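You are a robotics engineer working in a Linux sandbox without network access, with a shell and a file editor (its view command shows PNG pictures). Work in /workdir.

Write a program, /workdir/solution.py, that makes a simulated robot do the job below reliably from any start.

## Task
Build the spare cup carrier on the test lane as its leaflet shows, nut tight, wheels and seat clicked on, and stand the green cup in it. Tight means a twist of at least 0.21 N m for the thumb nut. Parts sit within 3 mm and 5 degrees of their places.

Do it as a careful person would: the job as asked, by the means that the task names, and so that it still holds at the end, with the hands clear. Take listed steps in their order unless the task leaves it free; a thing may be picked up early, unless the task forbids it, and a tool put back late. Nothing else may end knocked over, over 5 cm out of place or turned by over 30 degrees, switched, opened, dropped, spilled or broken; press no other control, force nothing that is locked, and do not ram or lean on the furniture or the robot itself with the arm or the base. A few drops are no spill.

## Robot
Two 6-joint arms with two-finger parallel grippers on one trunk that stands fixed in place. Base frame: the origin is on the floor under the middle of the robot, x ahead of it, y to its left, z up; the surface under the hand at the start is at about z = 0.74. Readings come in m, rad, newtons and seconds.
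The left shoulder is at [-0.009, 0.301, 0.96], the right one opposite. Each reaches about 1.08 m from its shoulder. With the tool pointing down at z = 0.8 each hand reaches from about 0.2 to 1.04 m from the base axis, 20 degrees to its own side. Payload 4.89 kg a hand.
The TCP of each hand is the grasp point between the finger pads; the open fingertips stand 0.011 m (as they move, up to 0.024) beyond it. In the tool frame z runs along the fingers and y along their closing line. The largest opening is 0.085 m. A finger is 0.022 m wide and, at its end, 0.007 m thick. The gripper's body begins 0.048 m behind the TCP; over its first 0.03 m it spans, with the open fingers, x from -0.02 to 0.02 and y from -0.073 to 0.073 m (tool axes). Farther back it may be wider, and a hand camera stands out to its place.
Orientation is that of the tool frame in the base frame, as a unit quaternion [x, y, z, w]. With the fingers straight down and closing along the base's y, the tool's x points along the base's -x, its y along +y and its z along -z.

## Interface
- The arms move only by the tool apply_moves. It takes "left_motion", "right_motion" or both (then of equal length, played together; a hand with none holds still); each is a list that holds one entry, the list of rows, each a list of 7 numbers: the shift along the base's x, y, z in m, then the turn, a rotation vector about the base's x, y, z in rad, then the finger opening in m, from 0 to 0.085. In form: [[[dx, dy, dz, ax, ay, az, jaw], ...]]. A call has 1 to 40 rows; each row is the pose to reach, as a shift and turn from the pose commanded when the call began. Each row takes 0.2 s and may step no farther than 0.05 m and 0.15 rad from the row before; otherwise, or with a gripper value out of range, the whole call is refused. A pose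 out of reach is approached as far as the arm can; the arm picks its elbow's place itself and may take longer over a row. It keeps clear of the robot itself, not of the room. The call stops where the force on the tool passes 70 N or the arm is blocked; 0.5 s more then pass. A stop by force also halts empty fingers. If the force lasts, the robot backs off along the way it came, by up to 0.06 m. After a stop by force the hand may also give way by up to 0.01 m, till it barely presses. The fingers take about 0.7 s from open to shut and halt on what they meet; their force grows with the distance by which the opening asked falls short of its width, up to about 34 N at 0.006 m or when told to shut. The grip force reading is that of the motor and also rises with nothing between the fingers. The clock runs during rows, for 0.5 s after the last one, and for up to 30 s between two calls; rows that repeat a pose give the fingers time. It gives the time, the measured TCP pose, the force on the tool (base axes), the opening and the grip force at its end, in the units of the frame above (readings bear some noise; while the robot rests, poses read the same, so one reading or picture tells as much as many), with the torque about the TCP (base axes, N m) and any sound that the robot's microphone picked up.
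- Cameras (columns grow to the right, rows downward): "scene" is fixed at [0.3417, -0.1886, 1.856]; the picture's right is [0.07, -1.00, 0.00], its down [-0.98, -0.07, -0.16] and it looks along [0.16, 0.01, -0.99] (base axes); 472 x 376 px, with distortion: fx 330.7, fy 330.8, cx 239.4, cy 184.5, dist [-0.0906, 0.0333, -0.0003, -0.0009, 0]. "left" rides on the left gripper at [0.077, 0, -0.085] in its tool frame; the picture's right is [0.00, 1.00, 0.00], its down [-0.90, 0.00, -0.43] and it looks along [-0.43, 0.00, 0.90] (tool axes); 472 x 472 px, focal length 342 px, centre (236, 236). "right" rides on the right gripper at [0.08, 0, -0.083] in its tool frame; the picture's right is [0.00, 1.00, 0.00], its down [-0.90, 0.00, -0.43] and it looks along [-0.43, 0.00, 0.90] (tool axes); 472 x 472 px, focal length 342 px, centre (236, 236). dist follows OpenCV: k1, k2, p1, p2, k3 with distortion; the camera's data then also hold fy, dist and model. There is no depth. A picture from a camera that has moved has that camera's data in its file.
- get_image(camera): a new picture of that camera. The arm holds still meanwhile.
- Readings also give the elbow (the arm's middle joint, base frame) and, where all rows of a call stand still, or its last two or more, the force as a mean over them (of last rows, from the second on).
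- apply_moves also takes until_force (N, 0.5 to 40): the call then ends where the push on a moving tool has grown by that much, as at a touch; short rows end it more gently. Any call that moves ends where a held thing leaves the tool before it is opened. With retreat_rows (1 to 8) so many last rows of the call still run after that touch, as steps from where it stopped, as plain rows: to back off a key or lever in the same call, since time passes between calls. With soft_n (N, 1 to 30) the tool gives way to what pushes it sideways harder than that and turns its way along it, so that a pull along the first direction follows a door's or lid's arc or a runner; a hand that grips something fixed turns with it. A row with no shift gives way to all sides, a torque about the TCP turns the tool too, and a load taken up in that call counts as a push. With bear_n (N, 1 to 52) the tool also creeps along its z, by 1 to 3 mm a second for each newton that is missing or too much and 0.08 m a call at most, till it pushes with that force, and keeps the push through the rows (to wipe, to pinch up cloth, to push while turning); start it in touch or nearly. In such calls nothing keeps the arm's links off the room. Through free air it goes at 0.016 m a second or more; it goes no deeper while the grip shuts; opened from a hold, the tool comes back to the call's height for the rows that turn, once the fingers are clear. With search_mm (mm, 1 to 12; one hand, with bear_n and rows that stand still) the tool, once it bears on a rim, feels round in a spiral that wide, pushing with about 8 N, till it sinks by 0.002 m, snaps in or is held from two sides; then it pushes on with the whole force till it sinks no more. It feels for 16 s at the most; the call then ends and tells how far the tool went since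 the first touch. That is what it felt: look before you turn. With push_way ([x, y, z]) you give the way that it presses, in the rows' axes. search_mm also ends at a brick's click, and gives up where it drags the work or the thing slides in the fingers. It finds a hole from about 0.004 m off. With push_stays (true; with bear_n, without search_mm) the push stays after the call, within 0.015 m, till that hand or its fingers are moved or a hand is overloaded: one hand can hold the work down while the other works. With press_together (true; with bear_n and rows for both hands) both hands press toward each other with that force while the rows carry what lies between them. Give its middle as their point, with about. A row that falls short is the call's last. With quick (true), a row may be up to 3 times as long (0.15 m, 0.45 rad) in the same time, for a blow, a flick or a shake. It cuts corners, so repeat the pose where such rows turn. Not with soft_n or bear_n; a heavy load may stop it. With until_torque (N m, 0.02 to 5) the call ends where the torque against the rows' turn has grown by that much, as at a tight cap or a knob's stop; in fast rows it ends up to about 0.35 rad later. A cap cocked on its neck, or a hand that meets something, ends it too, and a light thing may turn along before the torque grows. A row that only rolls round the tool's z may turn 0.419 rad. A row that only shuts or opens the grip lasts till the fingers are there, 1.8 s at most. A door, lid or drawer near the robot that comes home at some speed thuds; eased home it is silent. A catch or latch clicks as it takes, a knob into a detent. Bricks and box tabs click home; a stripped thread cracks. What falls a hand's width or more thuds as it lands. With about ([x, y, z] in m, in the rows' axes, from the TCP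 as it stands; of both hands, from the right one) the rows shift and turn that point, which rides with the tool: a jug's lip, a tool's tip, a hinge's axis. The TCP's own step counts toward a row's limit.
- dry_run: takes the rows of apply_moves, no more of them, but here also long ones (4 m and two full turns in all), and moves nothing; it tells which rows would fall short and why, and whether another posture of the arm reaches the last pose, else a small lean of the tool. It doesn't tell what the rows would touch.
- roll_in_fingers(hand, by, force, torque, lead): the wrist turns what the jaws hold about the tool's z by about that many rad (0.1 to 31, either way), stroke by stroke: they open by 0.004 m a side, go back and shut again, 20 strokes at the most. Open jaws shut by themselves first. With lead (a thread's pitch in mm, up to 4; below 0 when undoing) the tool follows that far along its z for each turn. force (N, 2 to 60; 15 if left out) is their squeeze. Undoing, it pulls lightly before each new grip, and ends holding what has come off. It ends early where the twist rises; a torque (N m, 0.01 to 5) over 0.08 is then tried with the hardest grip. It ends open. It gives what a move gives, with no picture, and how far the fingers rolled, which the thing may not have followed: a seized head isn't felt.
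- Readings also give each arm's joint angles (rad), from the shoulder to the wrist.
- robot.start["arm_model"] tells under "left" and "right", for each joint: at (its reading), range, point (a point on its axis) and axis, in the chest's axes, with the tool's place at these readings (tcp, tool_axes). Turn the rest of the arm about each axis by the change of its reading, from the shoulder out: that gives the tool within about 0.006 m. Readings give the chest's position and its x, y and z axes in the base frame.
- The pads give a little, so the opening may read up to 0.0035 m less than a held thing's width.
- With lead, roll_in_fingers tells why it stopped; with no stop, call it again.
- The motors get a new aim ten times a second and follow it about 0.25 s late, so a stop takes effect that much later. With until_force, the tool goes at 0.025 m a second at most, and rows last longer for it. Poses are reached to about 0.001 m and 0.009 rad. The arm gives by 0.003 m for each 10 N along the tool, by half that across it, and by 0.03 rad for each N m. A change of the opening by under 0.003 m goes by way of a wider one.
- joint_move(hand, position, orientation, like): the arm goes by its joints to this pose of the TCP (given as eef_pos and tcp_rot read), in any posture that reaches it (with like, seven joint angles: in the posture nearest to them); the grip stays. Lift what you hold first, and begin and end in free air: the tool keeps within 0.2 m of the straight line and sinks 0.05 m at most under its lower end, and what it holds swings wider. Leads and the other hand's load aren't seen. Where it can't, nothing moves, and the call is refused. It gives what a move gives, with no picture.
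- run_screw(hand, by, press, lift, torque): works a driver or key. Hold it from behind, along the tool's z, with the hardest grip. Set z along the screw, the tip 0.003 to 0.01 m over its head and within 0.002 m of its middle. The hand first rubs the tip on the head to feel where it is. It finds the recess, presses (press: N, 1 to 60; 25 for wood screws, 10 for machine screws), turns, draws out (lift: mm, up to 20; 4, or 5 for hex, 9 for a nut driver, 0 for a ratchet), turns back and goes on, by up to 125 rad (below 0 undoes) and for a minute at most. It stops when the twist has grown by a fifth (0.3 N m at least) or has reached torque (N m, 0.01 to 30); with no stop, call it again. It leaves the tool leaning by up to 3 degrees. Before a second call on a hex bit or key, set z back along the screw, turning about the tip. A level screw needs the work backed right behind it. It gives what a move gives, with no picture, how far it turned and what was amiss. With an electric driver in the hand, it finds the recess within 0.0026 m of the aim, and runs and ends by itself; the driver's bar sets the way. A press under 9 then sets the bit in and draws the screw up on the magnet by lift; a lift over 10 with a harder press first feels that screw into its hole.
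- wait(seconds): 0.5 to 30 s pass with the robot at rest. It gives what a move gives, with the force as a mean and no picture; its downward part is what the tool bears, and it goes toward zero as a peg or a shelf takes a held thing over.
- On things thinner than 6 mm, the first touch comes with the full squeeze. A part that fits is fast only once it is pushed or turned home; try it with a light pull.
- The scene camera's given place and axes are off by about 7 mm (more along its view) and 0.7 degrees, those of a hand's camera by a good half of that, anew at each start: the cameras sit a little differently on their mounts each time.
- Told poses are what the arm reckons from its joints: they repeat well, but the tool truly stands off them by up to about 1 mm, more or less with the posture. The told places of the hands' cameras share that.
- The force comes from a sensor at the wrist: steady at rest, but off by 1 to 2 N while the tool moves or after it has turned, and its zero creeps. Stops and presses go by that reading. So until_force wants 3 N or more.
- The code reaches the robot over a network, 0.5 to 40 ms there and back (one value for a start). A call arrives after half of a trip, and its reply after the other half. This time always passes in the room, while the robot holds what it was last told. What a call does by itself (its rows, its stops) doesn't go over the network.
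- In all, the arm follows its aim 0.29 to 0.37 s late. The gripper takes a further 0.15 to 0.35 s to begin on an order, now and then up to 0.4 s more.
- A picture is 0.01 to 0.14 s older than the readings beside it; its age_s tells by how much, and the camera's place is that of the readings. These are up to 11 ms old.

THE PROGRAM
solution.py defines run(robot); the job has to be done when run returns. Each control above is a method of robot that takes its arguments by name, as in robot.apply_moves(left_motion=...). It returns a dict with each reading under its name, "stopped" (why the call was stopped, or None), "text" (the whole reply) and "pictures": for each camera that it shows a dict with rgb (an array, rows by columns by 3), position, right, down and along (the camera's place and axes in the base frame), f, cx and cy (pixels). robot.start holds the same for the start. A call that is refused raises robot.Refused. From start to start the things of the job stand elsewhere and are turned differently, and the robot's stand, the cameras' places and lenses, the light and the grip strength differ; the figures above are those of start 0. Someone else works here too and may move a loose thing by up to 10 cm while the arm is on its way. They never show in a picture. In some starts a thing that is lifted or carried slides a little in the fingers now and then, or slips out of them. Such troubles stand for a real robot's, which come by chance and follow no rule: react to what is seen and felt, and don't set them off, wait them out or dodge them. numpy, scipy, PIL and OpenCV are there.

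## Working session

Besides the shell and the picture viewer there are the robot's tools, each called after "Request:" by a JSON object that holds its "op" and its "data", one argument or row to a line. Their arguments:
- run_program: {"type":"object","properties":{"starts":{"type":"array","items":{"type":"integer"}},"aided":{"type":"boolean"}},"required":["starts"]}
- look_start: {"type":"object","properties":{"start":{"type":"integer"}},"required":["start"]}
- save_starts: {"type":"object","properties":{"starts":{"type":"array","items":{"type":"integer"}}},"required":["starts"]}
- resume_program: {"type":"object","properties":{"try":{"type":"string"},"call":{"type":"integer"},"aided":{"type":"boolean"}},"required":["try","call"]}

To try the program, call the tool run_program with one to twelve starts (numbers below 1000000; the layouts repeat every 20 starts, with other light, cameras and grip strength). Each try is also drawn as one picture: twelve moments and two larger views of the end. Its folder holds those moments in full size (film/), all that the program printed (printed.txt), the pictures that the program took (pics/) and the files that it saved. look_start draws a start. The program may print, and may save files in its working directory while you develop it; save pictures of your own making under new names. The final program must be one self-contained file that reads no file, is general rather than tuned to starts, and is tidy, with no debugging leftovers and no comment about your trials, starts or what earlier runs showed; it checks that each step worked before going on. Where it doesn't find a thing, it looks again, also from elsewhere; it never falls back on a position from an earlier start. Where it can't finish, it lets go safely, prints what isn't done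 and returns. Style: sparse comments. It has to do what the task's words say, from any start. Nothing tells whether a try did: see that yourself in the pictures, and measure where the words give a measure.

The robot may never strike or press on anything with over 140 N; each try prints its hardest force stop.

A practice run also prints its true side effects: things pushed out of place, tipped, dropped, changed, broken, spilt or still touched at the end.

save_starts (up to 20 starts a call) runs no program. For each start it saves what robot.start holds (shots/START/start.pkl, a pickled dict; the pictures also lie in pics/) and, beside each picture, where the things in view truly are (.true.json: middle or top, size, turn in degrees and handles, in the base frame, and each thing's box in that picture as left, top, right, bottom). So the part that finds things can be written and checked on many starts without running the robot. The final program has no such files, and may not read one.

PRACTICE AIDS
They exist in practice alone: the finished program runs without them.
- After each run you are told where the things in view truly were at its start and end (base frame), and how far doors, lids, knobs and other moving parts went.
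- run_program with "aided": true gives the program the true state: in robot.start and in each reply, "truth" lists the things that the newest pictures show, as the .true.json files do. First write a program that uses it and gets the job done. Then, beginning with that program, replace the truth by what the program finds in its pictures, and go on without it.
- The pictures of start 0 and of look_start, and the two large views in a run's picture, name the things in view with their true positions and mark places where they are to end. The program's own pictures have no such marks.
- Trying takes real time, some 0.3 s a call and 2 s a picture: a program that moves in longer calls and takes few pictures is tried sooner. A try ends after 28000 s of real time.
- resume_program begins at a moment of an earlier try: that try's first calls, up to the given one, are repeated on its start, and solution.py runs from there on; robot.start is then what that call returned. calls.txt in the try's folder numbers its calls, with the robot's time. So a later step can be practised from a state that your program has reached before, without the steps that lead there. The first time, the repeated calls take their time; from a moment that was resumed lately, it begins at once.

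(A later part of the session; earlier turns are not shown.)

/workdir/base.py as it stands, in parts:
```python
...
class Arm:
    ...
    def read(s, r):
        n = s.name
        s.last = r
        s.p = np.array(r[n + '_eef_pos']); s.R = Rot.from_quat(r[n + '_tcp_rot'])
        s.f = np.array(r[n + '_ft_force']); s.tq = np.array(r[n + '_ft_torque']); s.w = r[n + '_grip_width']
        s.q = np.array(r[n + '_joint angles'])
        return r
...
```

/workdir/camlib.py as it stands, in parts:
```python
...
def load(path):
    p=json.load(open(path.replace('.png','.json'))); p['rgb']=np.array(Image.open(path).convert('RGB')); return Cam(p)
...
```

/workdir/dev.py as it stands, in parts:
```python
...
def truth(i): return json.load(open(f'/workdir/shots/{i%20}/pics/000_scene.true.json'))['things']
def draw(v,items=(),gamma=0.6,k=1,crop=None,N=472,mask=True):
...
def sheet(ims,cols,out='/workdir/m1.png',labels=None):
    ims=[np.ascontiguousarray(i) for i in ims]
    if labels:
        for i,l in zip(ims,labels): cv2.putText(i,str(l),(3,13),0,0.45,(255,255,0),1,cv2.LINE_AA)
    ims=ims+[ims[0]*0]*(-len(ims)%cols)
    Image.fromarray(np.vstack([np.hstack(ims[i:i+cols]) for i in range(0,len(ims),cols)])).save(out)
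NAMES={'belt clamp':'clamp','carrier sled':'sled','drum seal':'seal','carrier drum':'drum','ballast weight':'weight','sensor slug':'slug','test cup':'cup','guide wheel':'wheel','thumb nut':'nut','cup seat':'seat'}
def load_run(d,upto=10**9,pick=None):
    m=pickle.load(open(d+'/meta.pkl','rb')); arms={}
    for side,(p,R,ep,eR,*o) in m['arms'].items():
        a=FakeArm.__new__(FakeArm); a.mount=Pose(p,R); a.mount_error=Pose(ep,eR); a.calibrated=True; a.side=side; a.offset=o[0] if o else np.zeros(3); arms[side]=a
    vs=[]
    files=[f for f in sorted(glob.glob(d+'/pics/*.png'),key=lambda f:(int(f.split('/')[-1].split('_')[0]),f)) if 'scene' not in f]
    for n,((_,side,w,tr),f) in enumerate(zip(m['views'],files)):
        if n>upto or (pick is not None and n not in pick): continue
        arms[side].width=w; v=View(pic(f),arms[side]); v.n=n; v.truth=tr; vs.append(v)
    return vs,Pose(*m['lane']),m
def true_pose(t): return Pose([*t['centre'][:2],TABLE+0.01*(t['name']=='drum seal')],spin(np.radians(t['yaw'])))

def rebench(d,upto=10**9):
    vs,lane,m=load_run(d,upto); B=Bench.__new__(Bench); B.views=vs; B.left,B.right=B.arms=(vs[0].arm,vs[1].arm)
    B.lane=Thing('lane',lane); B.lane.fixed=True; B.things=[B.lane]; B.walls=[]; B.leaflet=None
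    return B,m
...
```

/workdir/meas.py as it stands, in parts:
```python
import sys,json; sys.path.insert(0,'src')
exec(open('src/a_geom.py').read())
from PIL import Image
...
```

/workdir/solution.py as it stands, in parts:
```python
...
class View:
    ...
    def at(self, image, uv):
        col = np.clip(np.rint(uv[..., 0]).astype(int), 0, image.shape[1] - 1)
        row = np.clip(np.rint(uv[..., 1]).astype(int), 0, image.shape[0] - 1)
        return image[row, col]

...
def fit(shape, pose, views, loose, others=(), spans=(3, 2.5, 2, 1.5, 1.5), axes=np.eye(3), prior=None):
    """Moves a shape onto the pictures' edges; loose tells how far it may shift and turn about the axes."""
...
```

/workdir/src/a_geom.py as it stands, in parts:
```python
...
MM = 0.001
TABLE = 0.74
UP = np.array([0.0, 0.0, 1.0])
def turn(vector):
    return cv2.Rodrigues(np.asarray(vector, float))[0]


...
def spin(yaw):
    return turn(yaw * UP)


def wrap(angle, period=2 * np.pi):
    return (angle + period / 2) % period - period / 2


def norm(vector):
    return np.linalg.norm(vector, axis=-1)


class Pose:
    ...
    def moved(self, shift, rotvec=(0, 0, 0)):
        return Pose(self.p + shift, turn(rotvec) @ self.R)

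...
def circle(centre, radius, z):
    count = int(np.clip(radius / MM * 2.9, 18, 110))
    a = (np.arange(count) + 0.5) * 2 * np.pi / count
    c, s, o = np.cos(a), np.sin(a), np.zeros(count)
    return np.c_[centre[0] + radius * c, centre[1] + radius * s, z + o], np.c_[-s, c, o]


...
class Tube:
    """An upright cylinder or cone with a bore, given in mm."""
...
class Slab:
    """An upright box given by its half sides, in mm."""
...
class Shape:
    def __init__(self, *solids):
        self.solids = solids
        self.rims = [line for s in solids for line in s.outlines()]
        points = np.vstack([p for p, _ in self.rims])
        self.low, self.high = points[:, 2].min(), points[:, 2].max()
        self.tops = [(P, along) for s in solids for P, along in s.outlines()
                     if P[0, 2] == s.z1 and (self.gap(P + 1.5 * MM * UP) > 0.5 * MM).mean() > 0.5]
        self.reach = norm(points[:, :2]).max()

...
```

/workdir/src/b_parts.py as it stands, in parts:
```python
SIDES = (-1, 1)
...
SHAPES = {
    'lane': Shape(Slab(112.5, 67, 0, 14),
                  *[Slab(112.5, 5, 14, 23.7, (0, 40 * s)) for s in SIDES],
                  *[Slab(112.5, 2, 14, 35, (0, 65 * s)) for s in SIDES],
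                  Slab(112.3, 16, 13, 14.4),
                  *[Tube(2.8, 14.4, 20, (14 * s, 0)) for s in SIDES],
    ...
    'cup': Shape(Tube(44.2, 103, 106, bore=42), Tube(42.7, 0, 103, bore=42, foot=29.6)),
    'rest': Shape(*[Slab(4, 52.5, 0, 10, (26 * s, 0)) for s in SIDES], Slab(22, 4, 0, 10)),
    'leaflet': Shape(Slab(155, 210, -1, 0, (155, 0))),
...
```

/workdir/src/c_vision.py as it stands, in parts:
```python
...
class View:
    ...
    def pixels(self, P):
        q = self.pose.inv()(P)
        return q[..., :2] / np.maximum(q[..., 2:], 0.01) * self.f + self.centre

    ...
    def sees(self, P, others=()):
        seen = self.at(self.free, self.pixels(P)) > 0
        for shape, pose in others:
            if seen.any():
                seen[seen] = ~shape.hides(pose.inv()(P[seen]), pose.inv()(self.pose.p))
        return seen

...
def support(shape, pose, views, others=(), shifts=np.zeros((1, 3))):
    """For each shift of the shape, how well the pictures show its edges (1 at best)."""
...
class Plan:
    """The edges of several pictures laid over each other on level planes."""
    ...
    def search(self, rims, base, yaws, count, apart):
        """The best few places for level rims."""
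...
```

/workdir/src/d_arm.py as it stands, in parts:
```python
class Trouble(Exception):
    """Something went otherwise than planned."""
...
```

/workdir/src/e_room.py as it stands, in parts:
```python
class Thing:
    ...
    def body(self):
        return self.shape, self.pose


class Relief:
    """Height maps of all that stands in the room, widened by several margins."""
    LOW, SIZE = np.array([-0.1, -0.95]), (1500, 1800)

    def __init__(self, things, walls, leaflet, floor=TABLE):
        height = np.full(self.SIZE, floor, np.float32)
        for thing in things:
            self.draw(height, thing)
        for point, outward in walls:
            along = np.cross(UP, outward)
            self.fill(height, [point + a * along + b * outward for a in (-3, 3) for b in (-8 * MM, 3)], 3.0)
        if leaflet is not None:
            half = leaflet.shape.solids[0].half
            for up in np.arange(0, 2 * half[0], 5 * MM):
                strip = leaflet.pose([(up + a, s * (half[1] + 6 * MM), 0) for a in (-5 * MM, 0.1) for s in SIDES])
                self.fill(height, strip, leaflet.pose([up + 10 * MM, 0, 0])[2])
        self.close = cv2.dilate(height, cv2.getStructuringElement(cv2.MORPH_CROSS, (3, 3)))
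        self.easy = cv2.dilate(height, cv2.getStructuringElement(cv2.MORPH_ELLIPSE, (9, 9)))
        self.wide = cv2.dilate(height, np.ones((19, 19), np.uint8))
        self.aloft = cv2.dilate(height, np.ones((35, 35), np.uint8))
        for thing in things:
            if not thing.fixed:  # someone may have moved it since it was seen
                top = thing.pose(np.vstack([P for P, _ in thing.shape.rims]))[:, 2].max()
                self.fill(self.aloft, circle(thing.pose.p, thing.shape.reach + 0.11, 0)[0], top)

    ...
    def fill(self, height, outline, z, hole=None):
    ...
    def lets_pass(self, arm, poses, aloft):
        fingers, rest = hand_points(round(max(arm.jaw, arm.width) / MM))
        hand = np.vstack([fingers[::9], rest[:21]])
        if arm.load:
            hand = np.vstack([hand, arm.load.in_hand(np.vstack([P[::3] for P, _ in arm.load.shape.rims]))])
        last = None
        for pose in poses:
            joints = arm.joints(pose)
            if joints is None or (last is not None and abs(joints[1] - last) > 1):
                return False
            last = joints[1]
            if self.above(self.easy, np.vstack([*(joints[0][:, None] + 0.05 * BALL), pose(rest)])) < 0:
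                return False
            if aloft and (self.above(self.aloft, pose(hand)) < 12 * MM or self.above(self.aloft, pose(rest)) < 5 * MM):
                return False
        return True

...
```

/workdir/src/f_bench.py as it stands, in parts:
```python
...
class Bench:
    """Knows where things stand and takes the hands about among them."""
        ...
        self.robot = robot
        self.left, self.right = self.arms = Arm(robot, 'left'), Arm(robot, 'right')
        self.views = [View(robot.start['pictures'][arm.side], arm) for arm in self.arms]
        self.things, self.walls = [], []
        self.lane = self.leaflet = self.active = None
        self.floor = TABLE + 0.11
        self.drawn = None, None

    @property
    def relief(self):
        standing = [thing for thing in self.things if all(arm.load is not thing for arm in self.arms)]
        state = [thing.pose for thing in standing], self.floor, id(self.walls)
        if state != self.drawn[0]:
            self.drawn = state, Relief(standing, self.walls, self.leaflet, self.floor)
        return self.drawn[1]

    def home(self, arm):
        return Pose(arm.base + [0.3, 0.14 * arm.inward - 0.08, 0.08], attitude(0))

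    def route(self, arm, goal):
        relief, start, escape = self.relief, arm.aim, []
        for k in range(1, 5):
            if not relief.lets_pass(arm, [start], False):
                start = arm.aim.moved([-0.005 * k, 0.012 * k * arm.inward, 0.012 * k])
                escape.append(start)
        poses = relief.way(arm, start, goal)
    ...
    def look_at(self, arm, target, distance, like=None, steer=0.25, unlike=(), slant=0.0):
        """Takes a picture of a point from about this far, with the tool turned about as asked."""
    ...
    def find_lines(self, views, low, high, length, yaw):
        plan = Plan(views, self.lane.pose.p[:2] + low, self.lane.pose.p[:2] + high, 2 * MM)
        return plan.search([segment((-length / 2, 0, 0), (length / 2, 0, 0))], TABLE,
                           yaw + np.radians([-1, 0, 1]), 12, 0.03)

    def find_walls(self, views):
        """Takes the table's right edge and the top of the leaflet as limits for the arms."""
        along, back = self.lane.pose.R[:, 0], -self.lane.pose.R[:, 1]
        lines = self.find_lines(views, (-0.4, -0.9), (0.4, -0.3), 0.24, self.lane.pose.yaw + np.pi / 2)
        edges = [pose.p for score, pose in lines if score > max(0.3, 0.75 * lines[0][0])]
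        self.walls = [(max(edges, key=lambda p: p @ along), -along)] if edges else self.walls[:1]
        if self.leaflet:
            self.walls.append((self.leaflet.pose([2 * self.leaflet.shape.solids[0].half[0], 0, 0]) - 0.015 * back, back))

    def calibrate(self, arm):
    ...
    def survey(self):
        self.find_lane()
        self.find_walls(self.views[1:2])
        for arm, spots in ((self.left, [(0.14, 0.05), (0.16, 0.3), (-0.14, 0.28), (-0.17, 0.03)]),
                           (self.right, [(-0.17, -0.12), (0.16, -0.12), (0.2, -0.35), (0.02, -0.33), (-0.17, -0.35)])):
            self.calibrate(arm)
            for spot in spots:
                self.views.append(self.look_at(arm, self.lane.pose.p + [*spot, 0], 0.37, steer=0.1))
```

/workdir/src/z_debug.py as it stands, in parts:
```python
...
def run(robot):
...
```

```bash
cd /workdir && python3 - <<'E'
s=open('src/b_parts.py').read()
s=s.replace("""    'rest': Shape(*[Slab(4, 52.5, 0, 10, (26 * s, 0)) for s in SIDES], Slab(22, 4, 0, 10)),""","""    'rest': Shape(Tube(60, 0, 9)),""")
open('src/b_parts.py','w').write(s)
s=open('src/e_room.py').read()
s=s.replace("""        return self.shape, self.pose

""","""        return self.shape, self.pose

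    @property
    def points(self):
        return self.pose(self.shape.points)

    def overlaps(self, other):
        a, b = (cv2.convexHull(np.float32(thing.points[:, :2] / MM)) for thing in (self, other))
        return cv2.intersectConvexConvex(a, b)[0] > 0.3 * min(cv2.contourArea(a), cv2.contourArea(b))

""")
s=s.replace("""                top = thing.pose(np.vstack([P for P, _ in thing.shape.rims]))[:, 2].max()
                self.fill(self.aloft, circle(thing.pose.p, thing.shape.reach + 0.11, 0)[0], top)""","""                self.fill(self.aloft, circle(thing.pose.p, thing.shape.reach + 0.11, 0)[0], thing.points[:, 2].max())""")
s=s.replace("""arm.load.in_hand(np.vstack([P[::3] for P, _ in arm.load.shape.rims]))""","""arm.load.in_hand(arm.load.shape.points[::3])""")
open('src/e_room.py','w').write(s)
s=open('src/a_geom.py').read()
s=s.replace("""        points = np.vstack([p for p, _ in self.rims])
        self.low, self.high = points[:, 2].min(), points[:, 2].max()""","""        self.points = np.vstack([P for P, _ in self.rims])
        self.low, self.high = self.points[:, 2].min(), self.points[:, 2].max()""")
s=s.replace("""        self.reach = norm(points[:, :2]).max()""","""        self.reach = norm(self.points[:, :2]).max()
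        self.round = all(isinstance(s, Tube) and not s.at.any() and not len(s.holes) for s in solids)""")
open('src/a_geom.py','w').write(s)
s=open('src/f_bench.py').read()
s=s.replace("""    @property
    def relief(self):
        standing = [thing for thing in self.things if all(arm.load is not thing for arm in self.arms)]
        state = [thing.pose for thing in standing], self.floor, id(self.walls)
        if state != self.drawn[0]:
            self.drawn = state, Relief(standing, self.walls, self.leaflet, self.floor)
""","""    @property
    def standing(self):
        return [thing for thing in self.things if all(arm.load is not thing for arm in self.arms)]

    @property
    def relief(self):
        state = [thing.pose for thing in self.standing], self.floor, id(self.walls)
        if state != self.drawn[0]:
            self.drawn = state, Relief(self.standing, self.walls, self.leaflet, self.floor)
""")
s=s.replace("""            self.walls.append((self.leaflet.pose([2 * self.leaflet.shape.solids[0].half[0], 0, 0]) - 0.015 * back, back))
""","""            self.walls.append((self.leaflet.pose([2 * self.leaflet.shape.solids[0].half[0], 0, 0]), back))

    def find_leaflet(self):
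        lines = self.find_lines(self.views, (0.1, -0.4), (0.4, 0.4), 0.4, self.lane.pose.yaw)
        if lines and lines[0][0] > 0.22:
            shape, foot = SHAPES['leaflet'], lines[0][1]
            pose = Pose(foot.p, spin(foot.yaw - np.pi / 2) @ turn([0, -np.pi / 3, 0]))
            shifts = np.outer(np.arange(-0.15, 0.15, MM), pose.R[:, 1])
            pose = pose.moved(shifts[support(shape, pose, self.views, shifts=shifts).argmax()])
            self.leaflet = Thing('leaflet', fit(shape, pose, self.views, [.005, .005, .0005, .001, .005, .02])[0])
""")
s=s.replace("""                self.views.append(self.look_at(arm, self.lane.pose.p + [*spot, 0], 0.37, steer=0.1))
""","""                self.views.append(self.look_at(arm, self.lane.pose.p + [*spot, 0], 0.37, steer=0.1))
        self.find_leaflet()
        self.find_walls(self.views)
""")
open('src/f_bench.py','w').write(s)
s=open('dev.py').read()
s=s.replace("B=Bench.__new__(Bench)","B=Builder.__new__(Builder) if 'Builder' in globals() else Scout.__new__(Scout); B.floor=TABLE+.11; B.drawn=None,None; B.active=None")
s=s.replace("a.side=side;","a.side=side; a.load=None;")
open('dev.py','w').write(s)
E
cat > src/g_scout.py <<'E'


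PARTS = {'cup': 1, 'drum': 1, 'sled': 1, 'seat': 1, 'seal': 1, 'clamp': 1, 'nut': 1, 'weight': 2, 'wheel': 4, 'slug': 2}
TINTS = {'nut': (0.3, 0.7), 'weight': (0.1, 0.04), 'wheel': (-0.25, -0.3), 'slug': (0.85, 0.05)}
ON_TABLE = [3 * MM, 3 * MM, 0.7 * MM, 0.002, 0.002, 0.05]
REST_HEIGHT = 9.7 * MM


def tint_fits(thing, views, others):
    """Whether a small part has its colour, judged against what lies around it."""
    if thing.kind not in TINTS:
        return True
    solid, contrasts = thing.shape.solids[0], []
    skin = np.vstack([circle((0, 0), (solid.r + solid.bore) / 2, solid.z1)[0],
                      *[circle((0, 0), solid.r, k * solid.z1)[0] for k in (0.35, 0.7)]])
    ground = np.vstack([circle(thing.pose(solid.z1 / 2 * UP), solid.r + d, thing.points[:, 2].min())[0]
                        for d in (8 * MM, 13 * MM)])
    for view in views:
        samples = [P[view.sees(P, [thing.body, *others])] for P in (thing.pose(skin), ground)]
        if min(map(len, samples)) > 12:
            own, beside = (np.median(view.at(view.log, view.pixels(P)), axis=0) for P in samples)
            contrasts.append(-np.diff(own - beside))
    if not contrasts:
        return False
    misses = {kind: norm(np.array(contrasts) - tint).mean() for kind, tint in TINTS.items()}
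    return misses[thing.kind] < min(misses.values()) + 0.12


class Scout(Bench):
    """Finds the parts."""

    def around(self, thing):
        return [other.body for other in self.standing if other is not thing and other.kind != 'rest'
                and norm(other.pose.p - thing.pose.p) < other.shape.reach + thing.shape.reach + 0.08]

    def has_room(self, thing):
        others = [other for other in [*self.things, self.leaflet] if other and other.kind != 'rest']
        inside = all((thing.pose.p - point) @ outward < 0.01 for point, outward in self.walls)
        return inside and not any(thing.overlaps(other) for other in others)

    def candidates(self, kind, plan, base, count):
        """Things of a kind that the pictures show and that are not known yet, the clearest first."""
        shape, found = SHAPES[kind], []
        yaws = np.arange(0, np.pi, 1.6 * plan.cell / shape.reach)
        central = [rim for rim in shape.tops if norm(rim[0][:, :2].mean(axis=0)) < MM]
        rims, tried = (shape.tops, yaws) if kind in ('sled', 'clamp') else (central, [0])
        for _, pose in plan.search(rims, base, tried, count + 5, 0.015):
            thing = Thing(kind, pose)
            if not self.has_room(thing):
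                continue
            others = self.around(thing)
            views = [view for view, _ in plan.views if view.sees(thing.points[::5]).mean() > 0.3]
            views = sorted(views, key=lambda view: -view.sees(thing.points[::5], others).mean()
                           / (0.3 + norm(view.pose.p - pose.p)))[:6]
            if kind == 'drum':
                pose = max((Pose(pose.p, spin(yaw)) for yaw in yaws),
                           key=lambda turned: support(shape, turned, views[:3])[0])
            thing.pose = fit(shape, pose, views, ON_TABLE, others, spans=(4, 3, 2, 2, 1.5))[0]
            score = support(shape, thing.pose, views, others)[0]
            if score > 0.27 and tint_fits(thing, views, others):
                found.append((score, thing))
        return sorted(found, key=lambda entry: -entry[0])

    def missing(self):
        return {kind: lack for kind, count in PARTS.items()
                if (lack := count - sum(thing.kind == kind for thing in self.things))}

    def collect(self, views, low, high, least=0.27):
        """Adds the missing parts that the pictures show within an area."""
        coarse, fine = (Plan(views, low, high, cell) for cell in (2.2 * MM, 1.25 * MM))
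        for kind, lack in self.missing().items():
            plan = fine if kind in TINTS else coarse
            bases = (TABLE + REST_HEIGHT, TABLE) if kind == 'seal' else (TABLE,)
            found = [entry for base in bases for entry in self.candidates(kind, plan, base, lack)]
            for score, thing in sorted(found, key=lambda entry: -entry[0]):
                if score > least and kind in self.missing() and self.has_room(thing):
                    self.things.append(thing)
                    if thing.pose.p[2] > TABLE + REST_HEIGHT / 2:
                        self.things = [other for other in self.things if other.kind != 'rest']
                        self.things.append(Thing('rest', Pose([*thing.pose.p[:2], TABLE])))

    def nearest_arm(self, point):
        return min(self.arms, key=lambda arm: norm((point - arm.base)[:2]) + 0.1 * (arm is not self.active))

    def search_table(self):
        """Looks over the table, closer each time, till all parts are known."""
        middle = self.lane.pose.p
        for distance, slant in ((0.3, 0.0), (0.24, 0.4)):
            step, views = 0.7 * distance, []
            for y in np.arange(-0.42, 0.42, step):
                for x in np.arange(-0.22, 0.3, step):
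                    spot = middle + [x, y, 0]
                    if self.missing():
                        try:
                            views.append(self.look_at(self.nearest_arm(spot), spot, distance, steer=0.1, slant=slant))
                        except Trouble:
                            continue
                        self.collect(views[-5:], spot[:2] - 0.22, spot[:2] + 0.22, least=0.36)
        if self.missing():
            raise Trouble('not found: ' + ', '.join(self.missing()))

    def find_parts(self):
        self.collect(self.views, self.lane.pose.p[:2] - [0.38, 0.54], self.lane.pose.p[:2] + [0.38, 0.48])
        self.search_table()
        self.views, self.floor = [], TABLE

    def find_again(self, thing):
        """Forgets where a part was and looks for it, first around that place."""
        spot, views = np.r_[thing.pose.p[:2], TABLE], []
        self.things.remove(thing)
        self.floor = TABLE + thing.shape.high
        for distance, slant in ((0.3, 0.0), (0.26, 0.3), (0.2, 0.3)):
            views.append(self.look_at(self.nearest_arm(spot), spot, distance, unlike=views, slant=slant))
            if len(views) > 1:
                self.collect(views, spot[:2] - 0.2, spot[:2] + 0.2, least=0.33)
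                if not self.missing():
                    break
        self.search_table()
        self.floor = TABLE
E
cat > t11.py <<'E'
from dev import *
for i,d in [(i,'runs/010_start%d'%i) for i in (2,4,6,9,15)]+[(0,'runs/009_start0')]:
    B,m=rebench(d); T=truth(i); t0=time.time()
    B.find_leaflet(); B.find_walls(B.views); t1=time.time()
    B.collect(B.views, B.lane.pose.p[:2] - [0.38, 0.54], B.lane.pose.p[:2] + [0.38, 0.48])
    print(d,B.missing(),round(t1-t0,1),round(time.time()-t1,1),(B.leaflet.pose.p-B.lane.pose.p).round(3),[(w[0]-B.lane.pose.p)@w[1] for w in B.walls])
    out=[]
    for th in B.things[1:]:
        tt=[t for t in T if NAMES.get(t['name'])==th.kind]
        if not tt: continue
        t=min(tt,key=lambda t:norm(true_pose(t).p-th.pose.p)); e=(th.pose.p-true_pose(t).p)/MM
        out.append(f"{th.kind} {norm(e):.1f}"+('' if th.shape.round else f"/{np.degrees(wrap(th.pose.yaw-true_pose(t).yaw,np.pi)):.1f}"))
    print('  ',', '.join(out))
E
python3 t11.py
```

```text
runs/010_start2 {} 1.6 30.4 [ 0.22  -0.003  0.   ] [np.float64(0.49980640927865067), np.float64(0.37537830643167736)]
   cup 1.4, drum 1.0/0.2, sled 0.8/-0.3, seat 0.8, seal 2.2, clamp 1.1/0.1, nut 1.2, weight 0.8, weight 0.9, wheel 1.2, wheel 1.0, wheel 0.7, wheel 1.2, slug 0.8, slug 1.1
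runs/010_start4 {} 1.6 30.9 [ 0.22  -0.01   0.001] [np.float64(0.4978546266501629), np.float64(0.3741910527946655)]
   cup 1.7, drum 1.5/-0.3, sled 0.4/0.1, seat 0.8, seal 1.1, clamp 0.7/-0.5, nut 1.3, weight 1.0, weight 0.6, wheel 0.5, wheel 1.4, wheel 0.6, wheel 0.8, slug 1.7, slug 0.4
runs/010_start6 {} 2.0 29.5 [ 0.22 -0.   -0.  ] [np.float64(0.4972090735657232), np.float64(0.3745769772168558)]
   cup 0.8, drum 1.5/-0.1, sled 1.5/0.4, seat 0.6, seal 1.9, clamp 1.8/0.5, nut 1.2, weight 1.7, weight 1.2, wheel 1.5, wheel 1.0, wheel 1.2, wheel 1.2, slug 1.4, slug 1.2
runs/010_start9 {} 1.4 27.4 [ 0.218 -0.001 -0.   ] [np.float64(0.4980680397780072), np.float64(0.3722124348974145)]
   cup 1.7, drum 0.8/-0.3, sled 0.6/-0.3, seat 0.7, seal 1.6, clamp 1.1/0.2, nut 1.1, weight 1.1, weight 0.5, wheel 2.0, wheel 2.0, wheel 0.8, wheel 1.0, slug 1.8, slug 0.9
runs/010_start15 {'slug': 1} 1.5 26.6 [ 0.22   0.002 -0.   ] [np.float64(0.4976087490900083), np.float64(0.374742911145481)]
   cup 0.5, drum 1.3/-0.1, sled 1.3/-0.1, seat 0.2, seal 1.9, clamp 1.2/0.4, nut 1.1, weight 0.5, weight 0.9, wheel 0.7, wheel 1.2, wheel 0.3, wheel 1.5, slug 0.7
runs/009_start0 {} 1.1 23.5 [ 0.224 -0.003 -0.   ] [np.float64(0.4979480503154499), np.float64(0.3788692903326645)]
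   cup 0.8, drum 1.1/0.6, sled 1.1/-0.2, seat 1.0, seal 1.9, clamp 1.3/-0.3, nut 1.1, weight 0.7, weight 0.6, wheel 1.0, wheel 0.9, wheel 1.3, wheel 1.4, slug 0.9, slug 0.2
```

```bash
cd /workdir && python3 - <<'E'
s=open('src/g_scout.py').read()
s=s.replace("""        for _, pose in plan.search(rims, base, tried, count + 5, 0.015):
            thing = Thing(kind, pose)
            if not self.has_room(thing):
                continue
            others = self.around(thing)
""","""        places = plan.search(rims, base, tried, 60, 0.015)
        guesses = (Thing(kind, pose) for score, pose in places if score > 0.18)
        for thing in itertools.islice(filter(self.has_room, guesses), count + 2):
            pose, others = thing.pose, self.around(thing)
""")
open('src/g_scout.py','w').write(s)
E
cat > t12.py <<'E'
from dev import *
import cProfile,pstats
B,m=rebench('runs/010_start15')
B.find_leaflet(); B.find_walls(B.views)
cProfile.run("B.collect(B.views, B.lane.pose.p[:2] - [0.38, 0.54], B.lane.pose.p[:2] + [0.38, 0.48])",'/tmp/p')
pstats.Stats('/tmp/p').sort_stats('cumtime').print_stats(22)
print(B.missing())
E
python3 t12.py | cut -c1-150 | tail -32
```

```text
         1041749 function calls in 22.684 seconds

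   Ordered by: cumulative time
   List reduced from 252 to 22 due to restriction <22>

   ncalls  tottime  percall  cumtime  percall filename:lineno(function)
        1    0.000    0.000   22.688   22.688 {built-in method builtins.exec}
        1    0.009    0.009   22.688   22.688 <string>:1(<module>)
        1    0.001    0.001   22.679   22.679 /workdir/src/g_scout.py:67(collect)
       11    0.003    0.000   21.756    1.978 /workdir/src/g_scout.py:41(candidates)
       11    0.107    0.010   18.225    1.657 /workdir/src/c_vision.py:172(search)
      126    0.088    0.001   18.015    0.143 /workdir/src/c_vision.py:159(match)
      664    0.177    0.000   17.778    0.027 {built-in method builtins.sum}
     1797    0.026    0.000   17.598    0.010 /workdir/src/c_vision.py:168(<genexpr>)
     1419   13.348    0.009   13.348    0.009 {filter2D}
     1419    1.142    0.001    4.225    0.003 /workdir/src/c_vision.py:145(level)
      993    0.051    0.000    2.347    0.002 /workdir/src/c_vision.py:64(edges)
     2272    0.050    0.000    2.146    0.001 /workdir/src/c_vision.py:57(sees)
      493    2.026    0.004    2.026    0.004 {warpPerspective}
       31    0.044    0.001    1.962    0.063 /workdir/src/c_vision.py:113(fit)
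     2788    0.436    0.000    1.863    0.001 /workdir/src/a_geom.py:161(hides)
       86    0.016    0.000    1.199    0.014 /workdir/src/c_vision.py:101(support)
     1697    0.014    0.000    1.155    0.001 /workdir/src/a_geom.py:158(gap)
      220    0.001    0.000    0.969    0.004 {built-in method builtins.max}
       55    0.000    0.000    0.933    0.017 /workdir/src/g_scout.py:56(<lambda>)
        3    0.000    0.000    0.908    0.303 /workdir/src/g_scout.py:69(<genexpr>)
        2    0.001    0.000    0.908    0.454 /workdir/src/c_vision.py:139(__init__)
       58    0.656    0.011    0.908    0.016 /workdir/src/c_vision.py:89(plan_lines)


{'slug': 1}
```

```bash
cd /workdir && cat > t12.py <<'E'
from dev import *
B,m=rebench('runs/010_start15')
B.find_leaflet(); B.find_walls(B.views)
B.collect(B.views, B.lane.pose.p[:2] - [0.38, 0.54], B.lane.pose.p[:2] + [0.38, 0.48])
for t in truth(15):
    if t['name']=='sensor slug':
        th=Thing('slug',true_pose(t)); print(t['centre'],[o.kind for o in B.things+[B.leaflet] if th.overlaps(o)],B.has_room(th))
        print(tint_fits(th,B.views,B.around(th)))
E
python3 t12.py
```

```text
[0.504, -0.076, 0.753] [] True
True
[0.74, -0.476, 0.753] ['slug'] False
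True
```

```bash
cd /workdir && cat >> t12.py <<'E'
plan=Plan(B.views,B.lane.pose.p[:2] - [0.38, 0.54], B.lane.pose.p[:2] + [0.38, 0.48],1.25*MM)
B.things=[t for t in B.things if t.kind!='slug']
for s,p in plan.search(SHAPES['slug'].tops,TABLE,[0],60,0.015)[:25]:
    th=Thing('slug',p); print(round(s,2),p.p,B.has_room(th),tint_fits(th,B.views,B.around(th)))
print([(s,t.pose.p) for s,t in B.candidates('slug',plan,TABLE,2)])
E
python3 t12.py
```

```text
[0.504, -0.076, 0.753] [] True
True
[0.74, -0.476, 0.753] ['slug'] False
True
0.63 [ 0.5044 -0.0765  0.74  ] True True
0.54 [ 1.0119 -0.2265  0.74  ] True False
0.49 [ 0.7394 -0.4753  0.74  ] True True
0.49 [ 0.4107 -0.4915  0.74  ] False False
0.35 [ 1.0107 -0.1928  0.74  ] True False
0.34 [ 0.2569 -0.4903  0.74  ] True False
0.33 [ 0.2557 -0.0828  0.74  ] True False
0.32 [ 0.2569 -0.229   0.74  ] True False
0.32 [ 1.0107 -0.0915  0.74  ] True False
0.32 [ 0.2557 -0.3553  0.74  ] True False
0.31 [ 0.6657 -0.2728  0.74  ] False False
0.3 [0.4594 0.1597 0.74  ] False False
0.29 [ 0.2557 -0.0665  0.74  ] True False
0.29 [ 0.2557 -0.0003  0.74  ] True False
0.28 [ 0.2569 -0.5028  0.74  ] True False
0.27 [ 0.2557 -0.144   0.74  ] True False
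0.27 [0.2582 0.256  0.74  ] True False
0.26 [ 0.2557 -0.0953  0.74  ] True False
0.26 [ 0.2557 -0.129   0.74  ] True False
0.26 [ 0.2569 -0.524   0.74  ] True False
0.26 [ 0.2557 -0.374   0.74  ] True False
0.26 [0.2582 0.071  0.74  ] True False
0.25 [ 0.2557 -0.109   0.74  ] True False
0.25 [0.2569 0.0597 0.74  ] True False
0.25 [0.6707 0.0147 0.74  ] False False
[(np.float64(0.542740611726354), array([ 0.74  , -0.4753,  0.74  ]))]
```

```bash
cd /workdir && cat >> t12.py <<'E'
thing=Thing('slug',Pose([0.5044,-0.0765,0.74])); others=B.around(thing); pose=thing.pose
views = [view for view, _ in plan.views if view.sees(thing.points[::5]).mean() > 0.3]
views = sorted(views, key=lambda view: -view.sees(thing.points[::5], others).mean()/ (0.3 + norm(view.pose.p - pose.p)))[:6]
thing.pose = fit(thing.shape, pose, views, ON_TABLE, others, spans=(4, 3, 2, 2, 1.5))[0]
print(thing.pose.p,[support(thing.shape,thing.pose,[v],others) for v in views],tint_fits(thing,views,others))
sheet([draw(v,[thing.body],crop=thing.body,N=236) for v in views],6)
E
python3 t12.py | tail -1
```

```text
[ 0.5039 -0.0763  0.7396] [array([0.6916]), array([0.7326]), array([0.7457]), array([0.8205]), array([0.8325]), array([0.7497])] False
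```

View /workdir/m1.png

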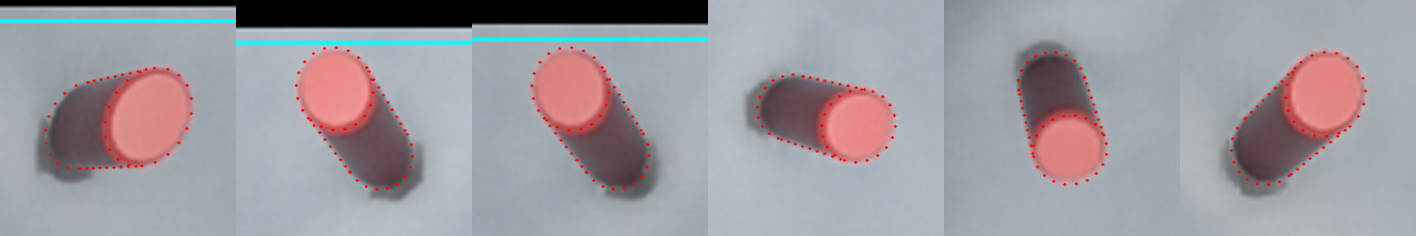

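```bash
cd /workdir && python3 - <<'E'
s=open('src/g_scout.py').read()
a=s.index("PARTS = {"); b=s.index("class Scout")
s=s[:a]+'''LARGE = {'cup': 1, 'drum': 1, 'sled': 1, 'seat': 1, 'seal': 1, 'clamp': 1}
SMALL = {'nut': 1, 'weight': 2, 'wheel': 4, 'slug': 2}
TINTS = {'nut': (0.6, 0, -0.6), 'wheel': (-1.2, 0, 1.2), 'slug': (0.8, -0.8, 0)}
ON_TABLE = [3 * MM, 3 * MM, 0.7 * MM, 0.002, 0.002, 0.05]
REST_HEIGHT = 9.7 * MM


def tint_fits(thing, views, others):
    """Whether a coloured part has its colour, judged against what lies around it."""
    if thing.kind not in TINTS:
        return True
    solid, contrasts = thing.shape.solids[0], []
    skin = np.vstack([circle((0, 0), (solid.r + solid.bore) / 2, solid.z1)[0],
                      *[circle((0, 0), solid.r, k * solid.z1)[0] for k in (0.35, 0.7)]])
    ground = np.vstack([circle(thing.pose(solid.z1 / 2 * UP), solid.r + d, thing.points[:, 2].min())[0]
                        for d in (8 * MM, 13 * MM)])
    for view in views:
        samples = [P[view.sees(P, [thing.body, *others])] for P in (thing.pose(skin), ground)]
        if min(map(len, samples)) > 12:
            own, beside = (view.at(view.log, view.pixels(P)) @ TINTS[thing.kind] for P in samples)
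            contrasts.append(np.percentile(own, 75) - np.median(beside))
    return bool(contrasts) and np.mean(contrasts) > 0.2


'''+s[b:]
a=s.index("    def missing(self)"); b=s.index("    def nearest_arm")
s=s[:a]+'''    def missing(self):
        return {kind: lack for kind, count in {**LARGE, **SMALL}.items()
                if (lack := count - sum(thing.kind == kind for thing in self.things))}

    def collect(self, views, low, high, least=0.27):
        """Adds the missing parts that the pictures show within an area."""
        for kinds, cell in ((LARGE, 2.2 * MM), (SMALL, 1.25 * MM)):
            plan, found = Plan(views, low, high, cell), []
            for kind, lack in self.missing().items():
                for base in (TABLE + REST_HEIGHT, TABLE) if kind == 'seal' else (TABLE,):
                    found += self.candidates(kind, plan, base, lack) if kind in kinds else []
            for score, thing in sorted(found, key=lambda entry: -entry[0]):
                if score > least and thing.kind in self.missing() and self.has_room(thing):
                    self.things.append(thing)
                    if thing.pose.p[2] > TABLE + REST_HEIGHT / 2:
                        self.things = [other for other in self.things if other.kind != 'rest']
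                        self.things.append(Thing('rest', Pose([*thing.pose.p[:2], TABLE])))

'''+s[b:]
s=s.replace("""            score = support(shape, thing.pose, views, others)[0]
            if score > 0.27 and tint_fits(thing, views, others):
                found.append((score, thing))
        return sorted(found, key=lambda entry: -entry[0])
""","""            if tint_fits(thing, views, others):
                found.append((support(shape, thing.pose, views, others)[0], thing))
        return found
""").replace('and that are not known yet, the clearest first."""','and that are not known yet, each with its score."""')
s=s.replace("count + 2):","count + 3):")
open('src/g_scout.py','w').write(s)
E
cat >> t11.py <<'E'
    print('  ',end='')
    for kind in SMALL:
        keep=B.things; B.things=[t for t in keep if t.kind!=kind]
        plan=Plan(B.views,B.lane.pose.p[:2] - [0.38, 0.54], B.lane.pose.p[:2] + [0.38, 0.48],1.25*MM)
        print(kind,sorted([round(float(s),2) for s,_ in B.candidates(kind,plan,TABLE,SMALL[kind])],reverse=True),end=' '); B.things=keep
    print()
E
python3 t11.py | cut -c1-220 | grep -v "^   cup"
```

```text
runs/010_start2 {} 1.4 19.0 [ 0.22  -0.003  0.   ] [np.float64(0.49980640927865067), np.float64(0.37537830643167736)]
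   seal 2.2, sled 0.8/-0.3, cup 1.4, drum 1.0/0.2, clamp 1.1/0.1, seat 0.8, slug 0.8, wheel 1.2, wheel 1.0, wheel 0.7, weight 0.8, wheel 1.2, slug 1.1, weight 0.9, nut 1.2
  nut [0.51] weight [0.59, 0.55, 0.04, 0.03, 0.03] wheel [0.66, 0.62, 0.6, 0.58] slug [0.67, 0.57] 
runs/010_start4 {} 1.4 20.6 [ 0.22  -0.01   0.001] [np.float64(0.4978546266501629), np.float64(0.3741910527946655)]
   clamp 0.7/-0.5, seal 1.1, seat 0.8, drum 1.5/-0.3, sled 0.4/0.1, cup 1.7, slug 1.7, nut 1.3, slug 0.4, wheel 0.5, wheel 1.4, weight 1.0, weight 0.6, wheel 0.6, wheel 0.8
  nut [0.71] weight [0.59, 0.58] wheel [0.66, 0.63, 0.57, 0.54, 0.24] slug [0.83, 0.7] 
runs/010_start6 {} 2.0 25.5 [ 0.22 -0.   -0.  ] [np.float64(0.4972090735657232), np.float64(0.3745769772168558)]
   seal 1.9, clamp 1.8/0.5, drum 1.5/-0.1, sled 1.5/0.4, seat 0.6, cup 0.8, nut 1.2, slug 1.4, wheel 1.5, wheel 1.0, wheel 1.2, weight 1.7, slug 1.2, weight 1.2, wheel 1.2
  nut [0.69] weight [0.58, 0.51, 0.03] wheel [0.62, 0.6, 0.58, 0.51] slug [0.69, 0.56] 
runs/010_start9 {} 1.7 25.3 [ 0.218 -0.001 -0.   ] [np.float64(0.4980680397780072), np.float64(0.3722124348974145)]
  nut [0.61] weight [0.58, 0.57] wheel [0.62, 0.59, 0.58, 0.44] slug [0.71, 0.46] 
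runs/010_start15 {} 1.7 24.9 [ 0.22   0.002 -0.   ] [np.float64(0.4976087490900083), np.float64(0.374742911145481)]
   sled 1.3/-0.1, clamp 1.2/0.4, seal 1.9, seat 0.2, drum 1.3/-0.1, cup 0.5, slug 0.5, wheel 0.7, nut 1.1, wheel 1.2, weight 0.5, weight 0.9, wheel 0.3, slug 0.7, wheel 1.5
  nut [0.63] weight [0.61, 0.59] wheel [0.64, 0.61, 0.59, 0.51] slug [0.8, 0.54] 
runs/009_start0 {} 1.7 24.4 [ 0.224 -0.003 -0.   ] [np.float64(0.4979480503154499), np.float64(0.3788692903326645)]
   clamp 1.3/-0.3, seal 1.9, drum 1.1/0.6, seat 1.0, sled 1.1/-0.2, cup 0.8, slug 0.9, wheel 1.0, wheel 0.9, nut 1.1, weight 0.7, weight 0.6, wheel 1.3, slug 0.2, wheel 1.4
  nut [0.71] weight [0.63, 0.62] wheel [0.78, 0.71, 0.52, 0.49] slug [0.78, 0.5] 
```

```bash
cd /workdir && wc -l src/*.py && cat src/g_scout.py && grep -n "stopped\|force" runs/008_start0/printed.txt | head -20
```

```text
  181 src/a_geom.py
   46 src/b_parts.py
  182 src/c_vision.py
  146 src/d_arm.py
  115 src/e_room.py
  201 src/f_bench.py
  115 src/g_scout.py
   31 src/z_debug.py
 1017 total


LARGE = {'cup': 1, 'drum': 1, 'sled': 1, 'seat': 1, 'seal': 1, 'clamp': 1}
SMALL = {'nut': 1, 'weight': 2, 'wheel': 4, 'slug': 2}
TINTS = {'nut': (0.6, 0, -0.6), 'wheel': (-1.2, 0, 1.2), 'slug': (0.8, -0.8, 0)}
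ON_TABLE = [3 * MM, 3 * MM, 0.7 * MM, 0.002, 0.002, 0.05]
REST_HEIGHT = 9.7 * MM


def tint_fits(thing, views, others):
    """Whether a coloured part has its colour, judged against what lies around it."""
    if thing.kind not in TINTS:
        return True
    solid, contrasts = thing.shape.solids[0], []
    skin = np.vstack([circle((0, 0), (solid.r + solid.bore) / 2, solid.z1)[0],
                      *[circle((0, 0), solid.r, k * solid.z1)[0] for k in (0.35, 0.7)]])
    ground = np.vstack([circle(thing.pose(solid.z1 / 2 * UP), solid.r + d, thing.points[:, 2].min())[0]
                        for d in (8 * MM, 13 * MM)])
    for view in views:
        samples = [P[view.sees(P, [thing.body, *others])] for P in (thing.pose(skin), ground)]
        if min(map(len, samples)) > 12:
            own, beside = (view.at(view.log, view.pixels(P)) @ TINTS[thing.kind] for P in samples)
            contrasts.append(np.percentile(own, 75) - np.median(beside))
    return bool(contrasts) and np.mean(contrasts) > 0.2


class Scout(Bench):
    """Finds the parts."""

    def around(self, thing):
        return [other.body for other in self.standing if other is not thing and other.kind != 'rest'
                and norm(other.pose.p - thing.pose.p) < other.shape.reach + thing.shape.reach + 0.08]

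    def has_room(self, thing):
        others = [other for other in [*self.things, self.leaflet] if other and other.kind != 'rest']
        inside = all((thing.pose.p - point) @ outward < 0.01 for point, outward in self.walls)
        return inside and not any(thing.overlaps(other) for other in others)

    def candidates(self, kind, plan, base, count):
        """Things of a kind that the pictures show and that are not known yet, each with its score."""
        shape, found = SHAPES[kind], []
        yaws = np.arange(0, np.pi, 1.6 * plan.cell / shape.reach)
        central = [rim for rim in shape.tops if norm(rim[0][:, :2].mean(axis=0)) < MM]
        rims, tried = (shape.tops, yaws) if kind in ('sled', 'clamp') else (central, [0])
        places = plan.search(rims, base, tried, 60, 0.015)
        guesses = (Thing(kind, pose) for score, pose in places if score > 0.18)
        for thing in itertools.islice(filter(self.has_room, guesses), count + 3):
            pose, others = thing.pose, self.around(thing)
            views = [view for view, _ in plan.views if view.sees(thing.points[::5]).mean() > 0.3]
            views = sorted(views, key=lambda view: -view.sees(thing.points[::5], others).mean()
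                           / (0.3 + norm(view.pose.p - pose.p)))[:6]
            if kind == 'drum':
                pose = max((Pose(pose.p, spin(yaw)) for yaw in yaws),
                           key=lambda turned: support(shape, turned, views[:3])[0])
            thing.pose = fit(shape, pose, views, ON_TABLE, others, spans=(4, 3, 2, 2, 1.5))[0]
            if tint_fits(thing, views, others):
                found.append((support(shape, thing.pose, views, others)[0], thing))
        return found

    def missing(self):
        return {kind: lack for kind, count in {**LARGE, **SMALL}.items()
                if (lack := count - sum(thing.kind == kind for thing in self.things))}

    def collect(self, views, low, high, least=0.27):
        """Adds the missing parts that the pictures show within an area."""
        for kinds, cell in ((LARGE, 2.2 * MM), (SMALL, 1.25 * MM)):
            plan, found = Plan(views, low, high, cell), []
            for kind, lack in self.missing().items():
                for base in (TABLE + REST_HEIGHT, TABLE) if kind == 'seal' else (TABLE,):
                    found += self.candidates(kind, plan, base, lack) if kind in kinds else []
            for score, thing in sorted(found, key=lambda entry: -entry[0]):
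                if score > least and thing.kind in self.missing() and self.has_room(thing):
                    self.things.append(thing)
                    if thing.pose.p[2] > TABLE + REST_HEIGHT / 2:
                        self.things = [other for other in self.things if other.kind != 'rest']
                        self.things.append(Thing('rest', Pose([*thing.pose.p[:2], TABLE])))

    def nearest_arm(self, point):
        return min(self.arms, key=lambda arm: norm((point - arm.base)[:2]) + 0.1 * (arm is not self.active))

    def search_table(self):
        """Looks over the table, closer each time, till all parts are known."""
        middle = self.lane.pose.p
        for distance, slant in ((0.3, 0.0), (0.24, 0.4)):
            step, views = 0.7 * distance, []
            for y in np.arange(-0.42, 0.42, step):
                for x in np.arange(-0.22, 0.3, step):
                    spot = middle + [x, y, 0]
                    if self.missing():
                        try:
                            views.append(self.look_at(self.nearest_arm(spot), spot, distance, steer=0.1, slant=slant))
                        except Trouble:
                            continue
                        self.collect(views[-5:], spot[:2] - 0.22, spot[:2] + 0.22, least=0.36)
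        if self.missing():
            raise Trouble('not found: ' + ', '.join(self.missing()))

    def find_parts(self):
        self.collect(self.views, self.lane.pose.p[:2] - [0.38, 0.54], self.lane.pose.p[:2] + [0.38, 0.48])
        self.search_table()
        self.views, self.floor = [], TABLE

    def find_again(self, thing):
        """Forgets where a part was and looks for it, first around that place."""
        spot, views = np.r_[thing.pose.p[:2], TABLE], []
        self.things.remove(thing)
        self.floor = TABLE + thing.shape.high
        for distance, slant in ((0.3, 0.0), (0.26, 0.3), (0.2, 0.3)):
            views.append(self.look_at(self.nearest_arm(spot), spot, distance, unlike=views, slant=slant))
            if len(views) > 1:
                self.collect(views, spot[:2] - 0.2, spot[:2] + 0.2, least=0.33)
                if not self.missing():
                    break
        self.search_table()
        self.floor = TABLE
31:weight touch (want 71.5) t 377.3 p [ 1.7 33.2 72.7] f [-0.1  0.3  0.3] tq [-0.01  0.01  0.  ] w 0.0249 g 34.2 stop stopped in row 8 (right hand): the force on the tool changed by as much as was asked; the  ['hardest press of base, trunk or arm so far: 53 N', 'stops so far: 6']
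40:slug touch (want 75.5) t 395.1 p [-37.2   0.8  76.1] f [0.3 0.  0.4] tq [0.02 0.01 0.01] w 0.0141 g 33.8 stop stopped in row 5 (right hand): the force on the tool changed by as much as was asked; the  ['hardest press of base, trunk or arm so far: 53 N', 'stops so far: 6']
49:seat touch (want 106.5) t 412.7 p [  0.   40.  106.3] f [ 0.1 -0.4  0.8] tq [ 0.   -0.09 -0.06] w 0.0156 g 33.5 stop stopped in row 5 (right hand): the force on the tool changed by as much as was asked; the  ['heard: snap', 'hardest press of base, trunk or arm so far: 53 N', 'stops so far: 6']
52:seat touch t 419.5 p [  0.7   0.  102.4] f [ 0.3 -0.4  0.7] tq [ 0.09 -0.01  0.01] w 0.0 g 24.4 stop stopped in row 10 (right hand): the force on the tool changed by as much as was asked; the ['hardest press of base, trunk or arm so far: 53 N', 'stops so far: 6']
```

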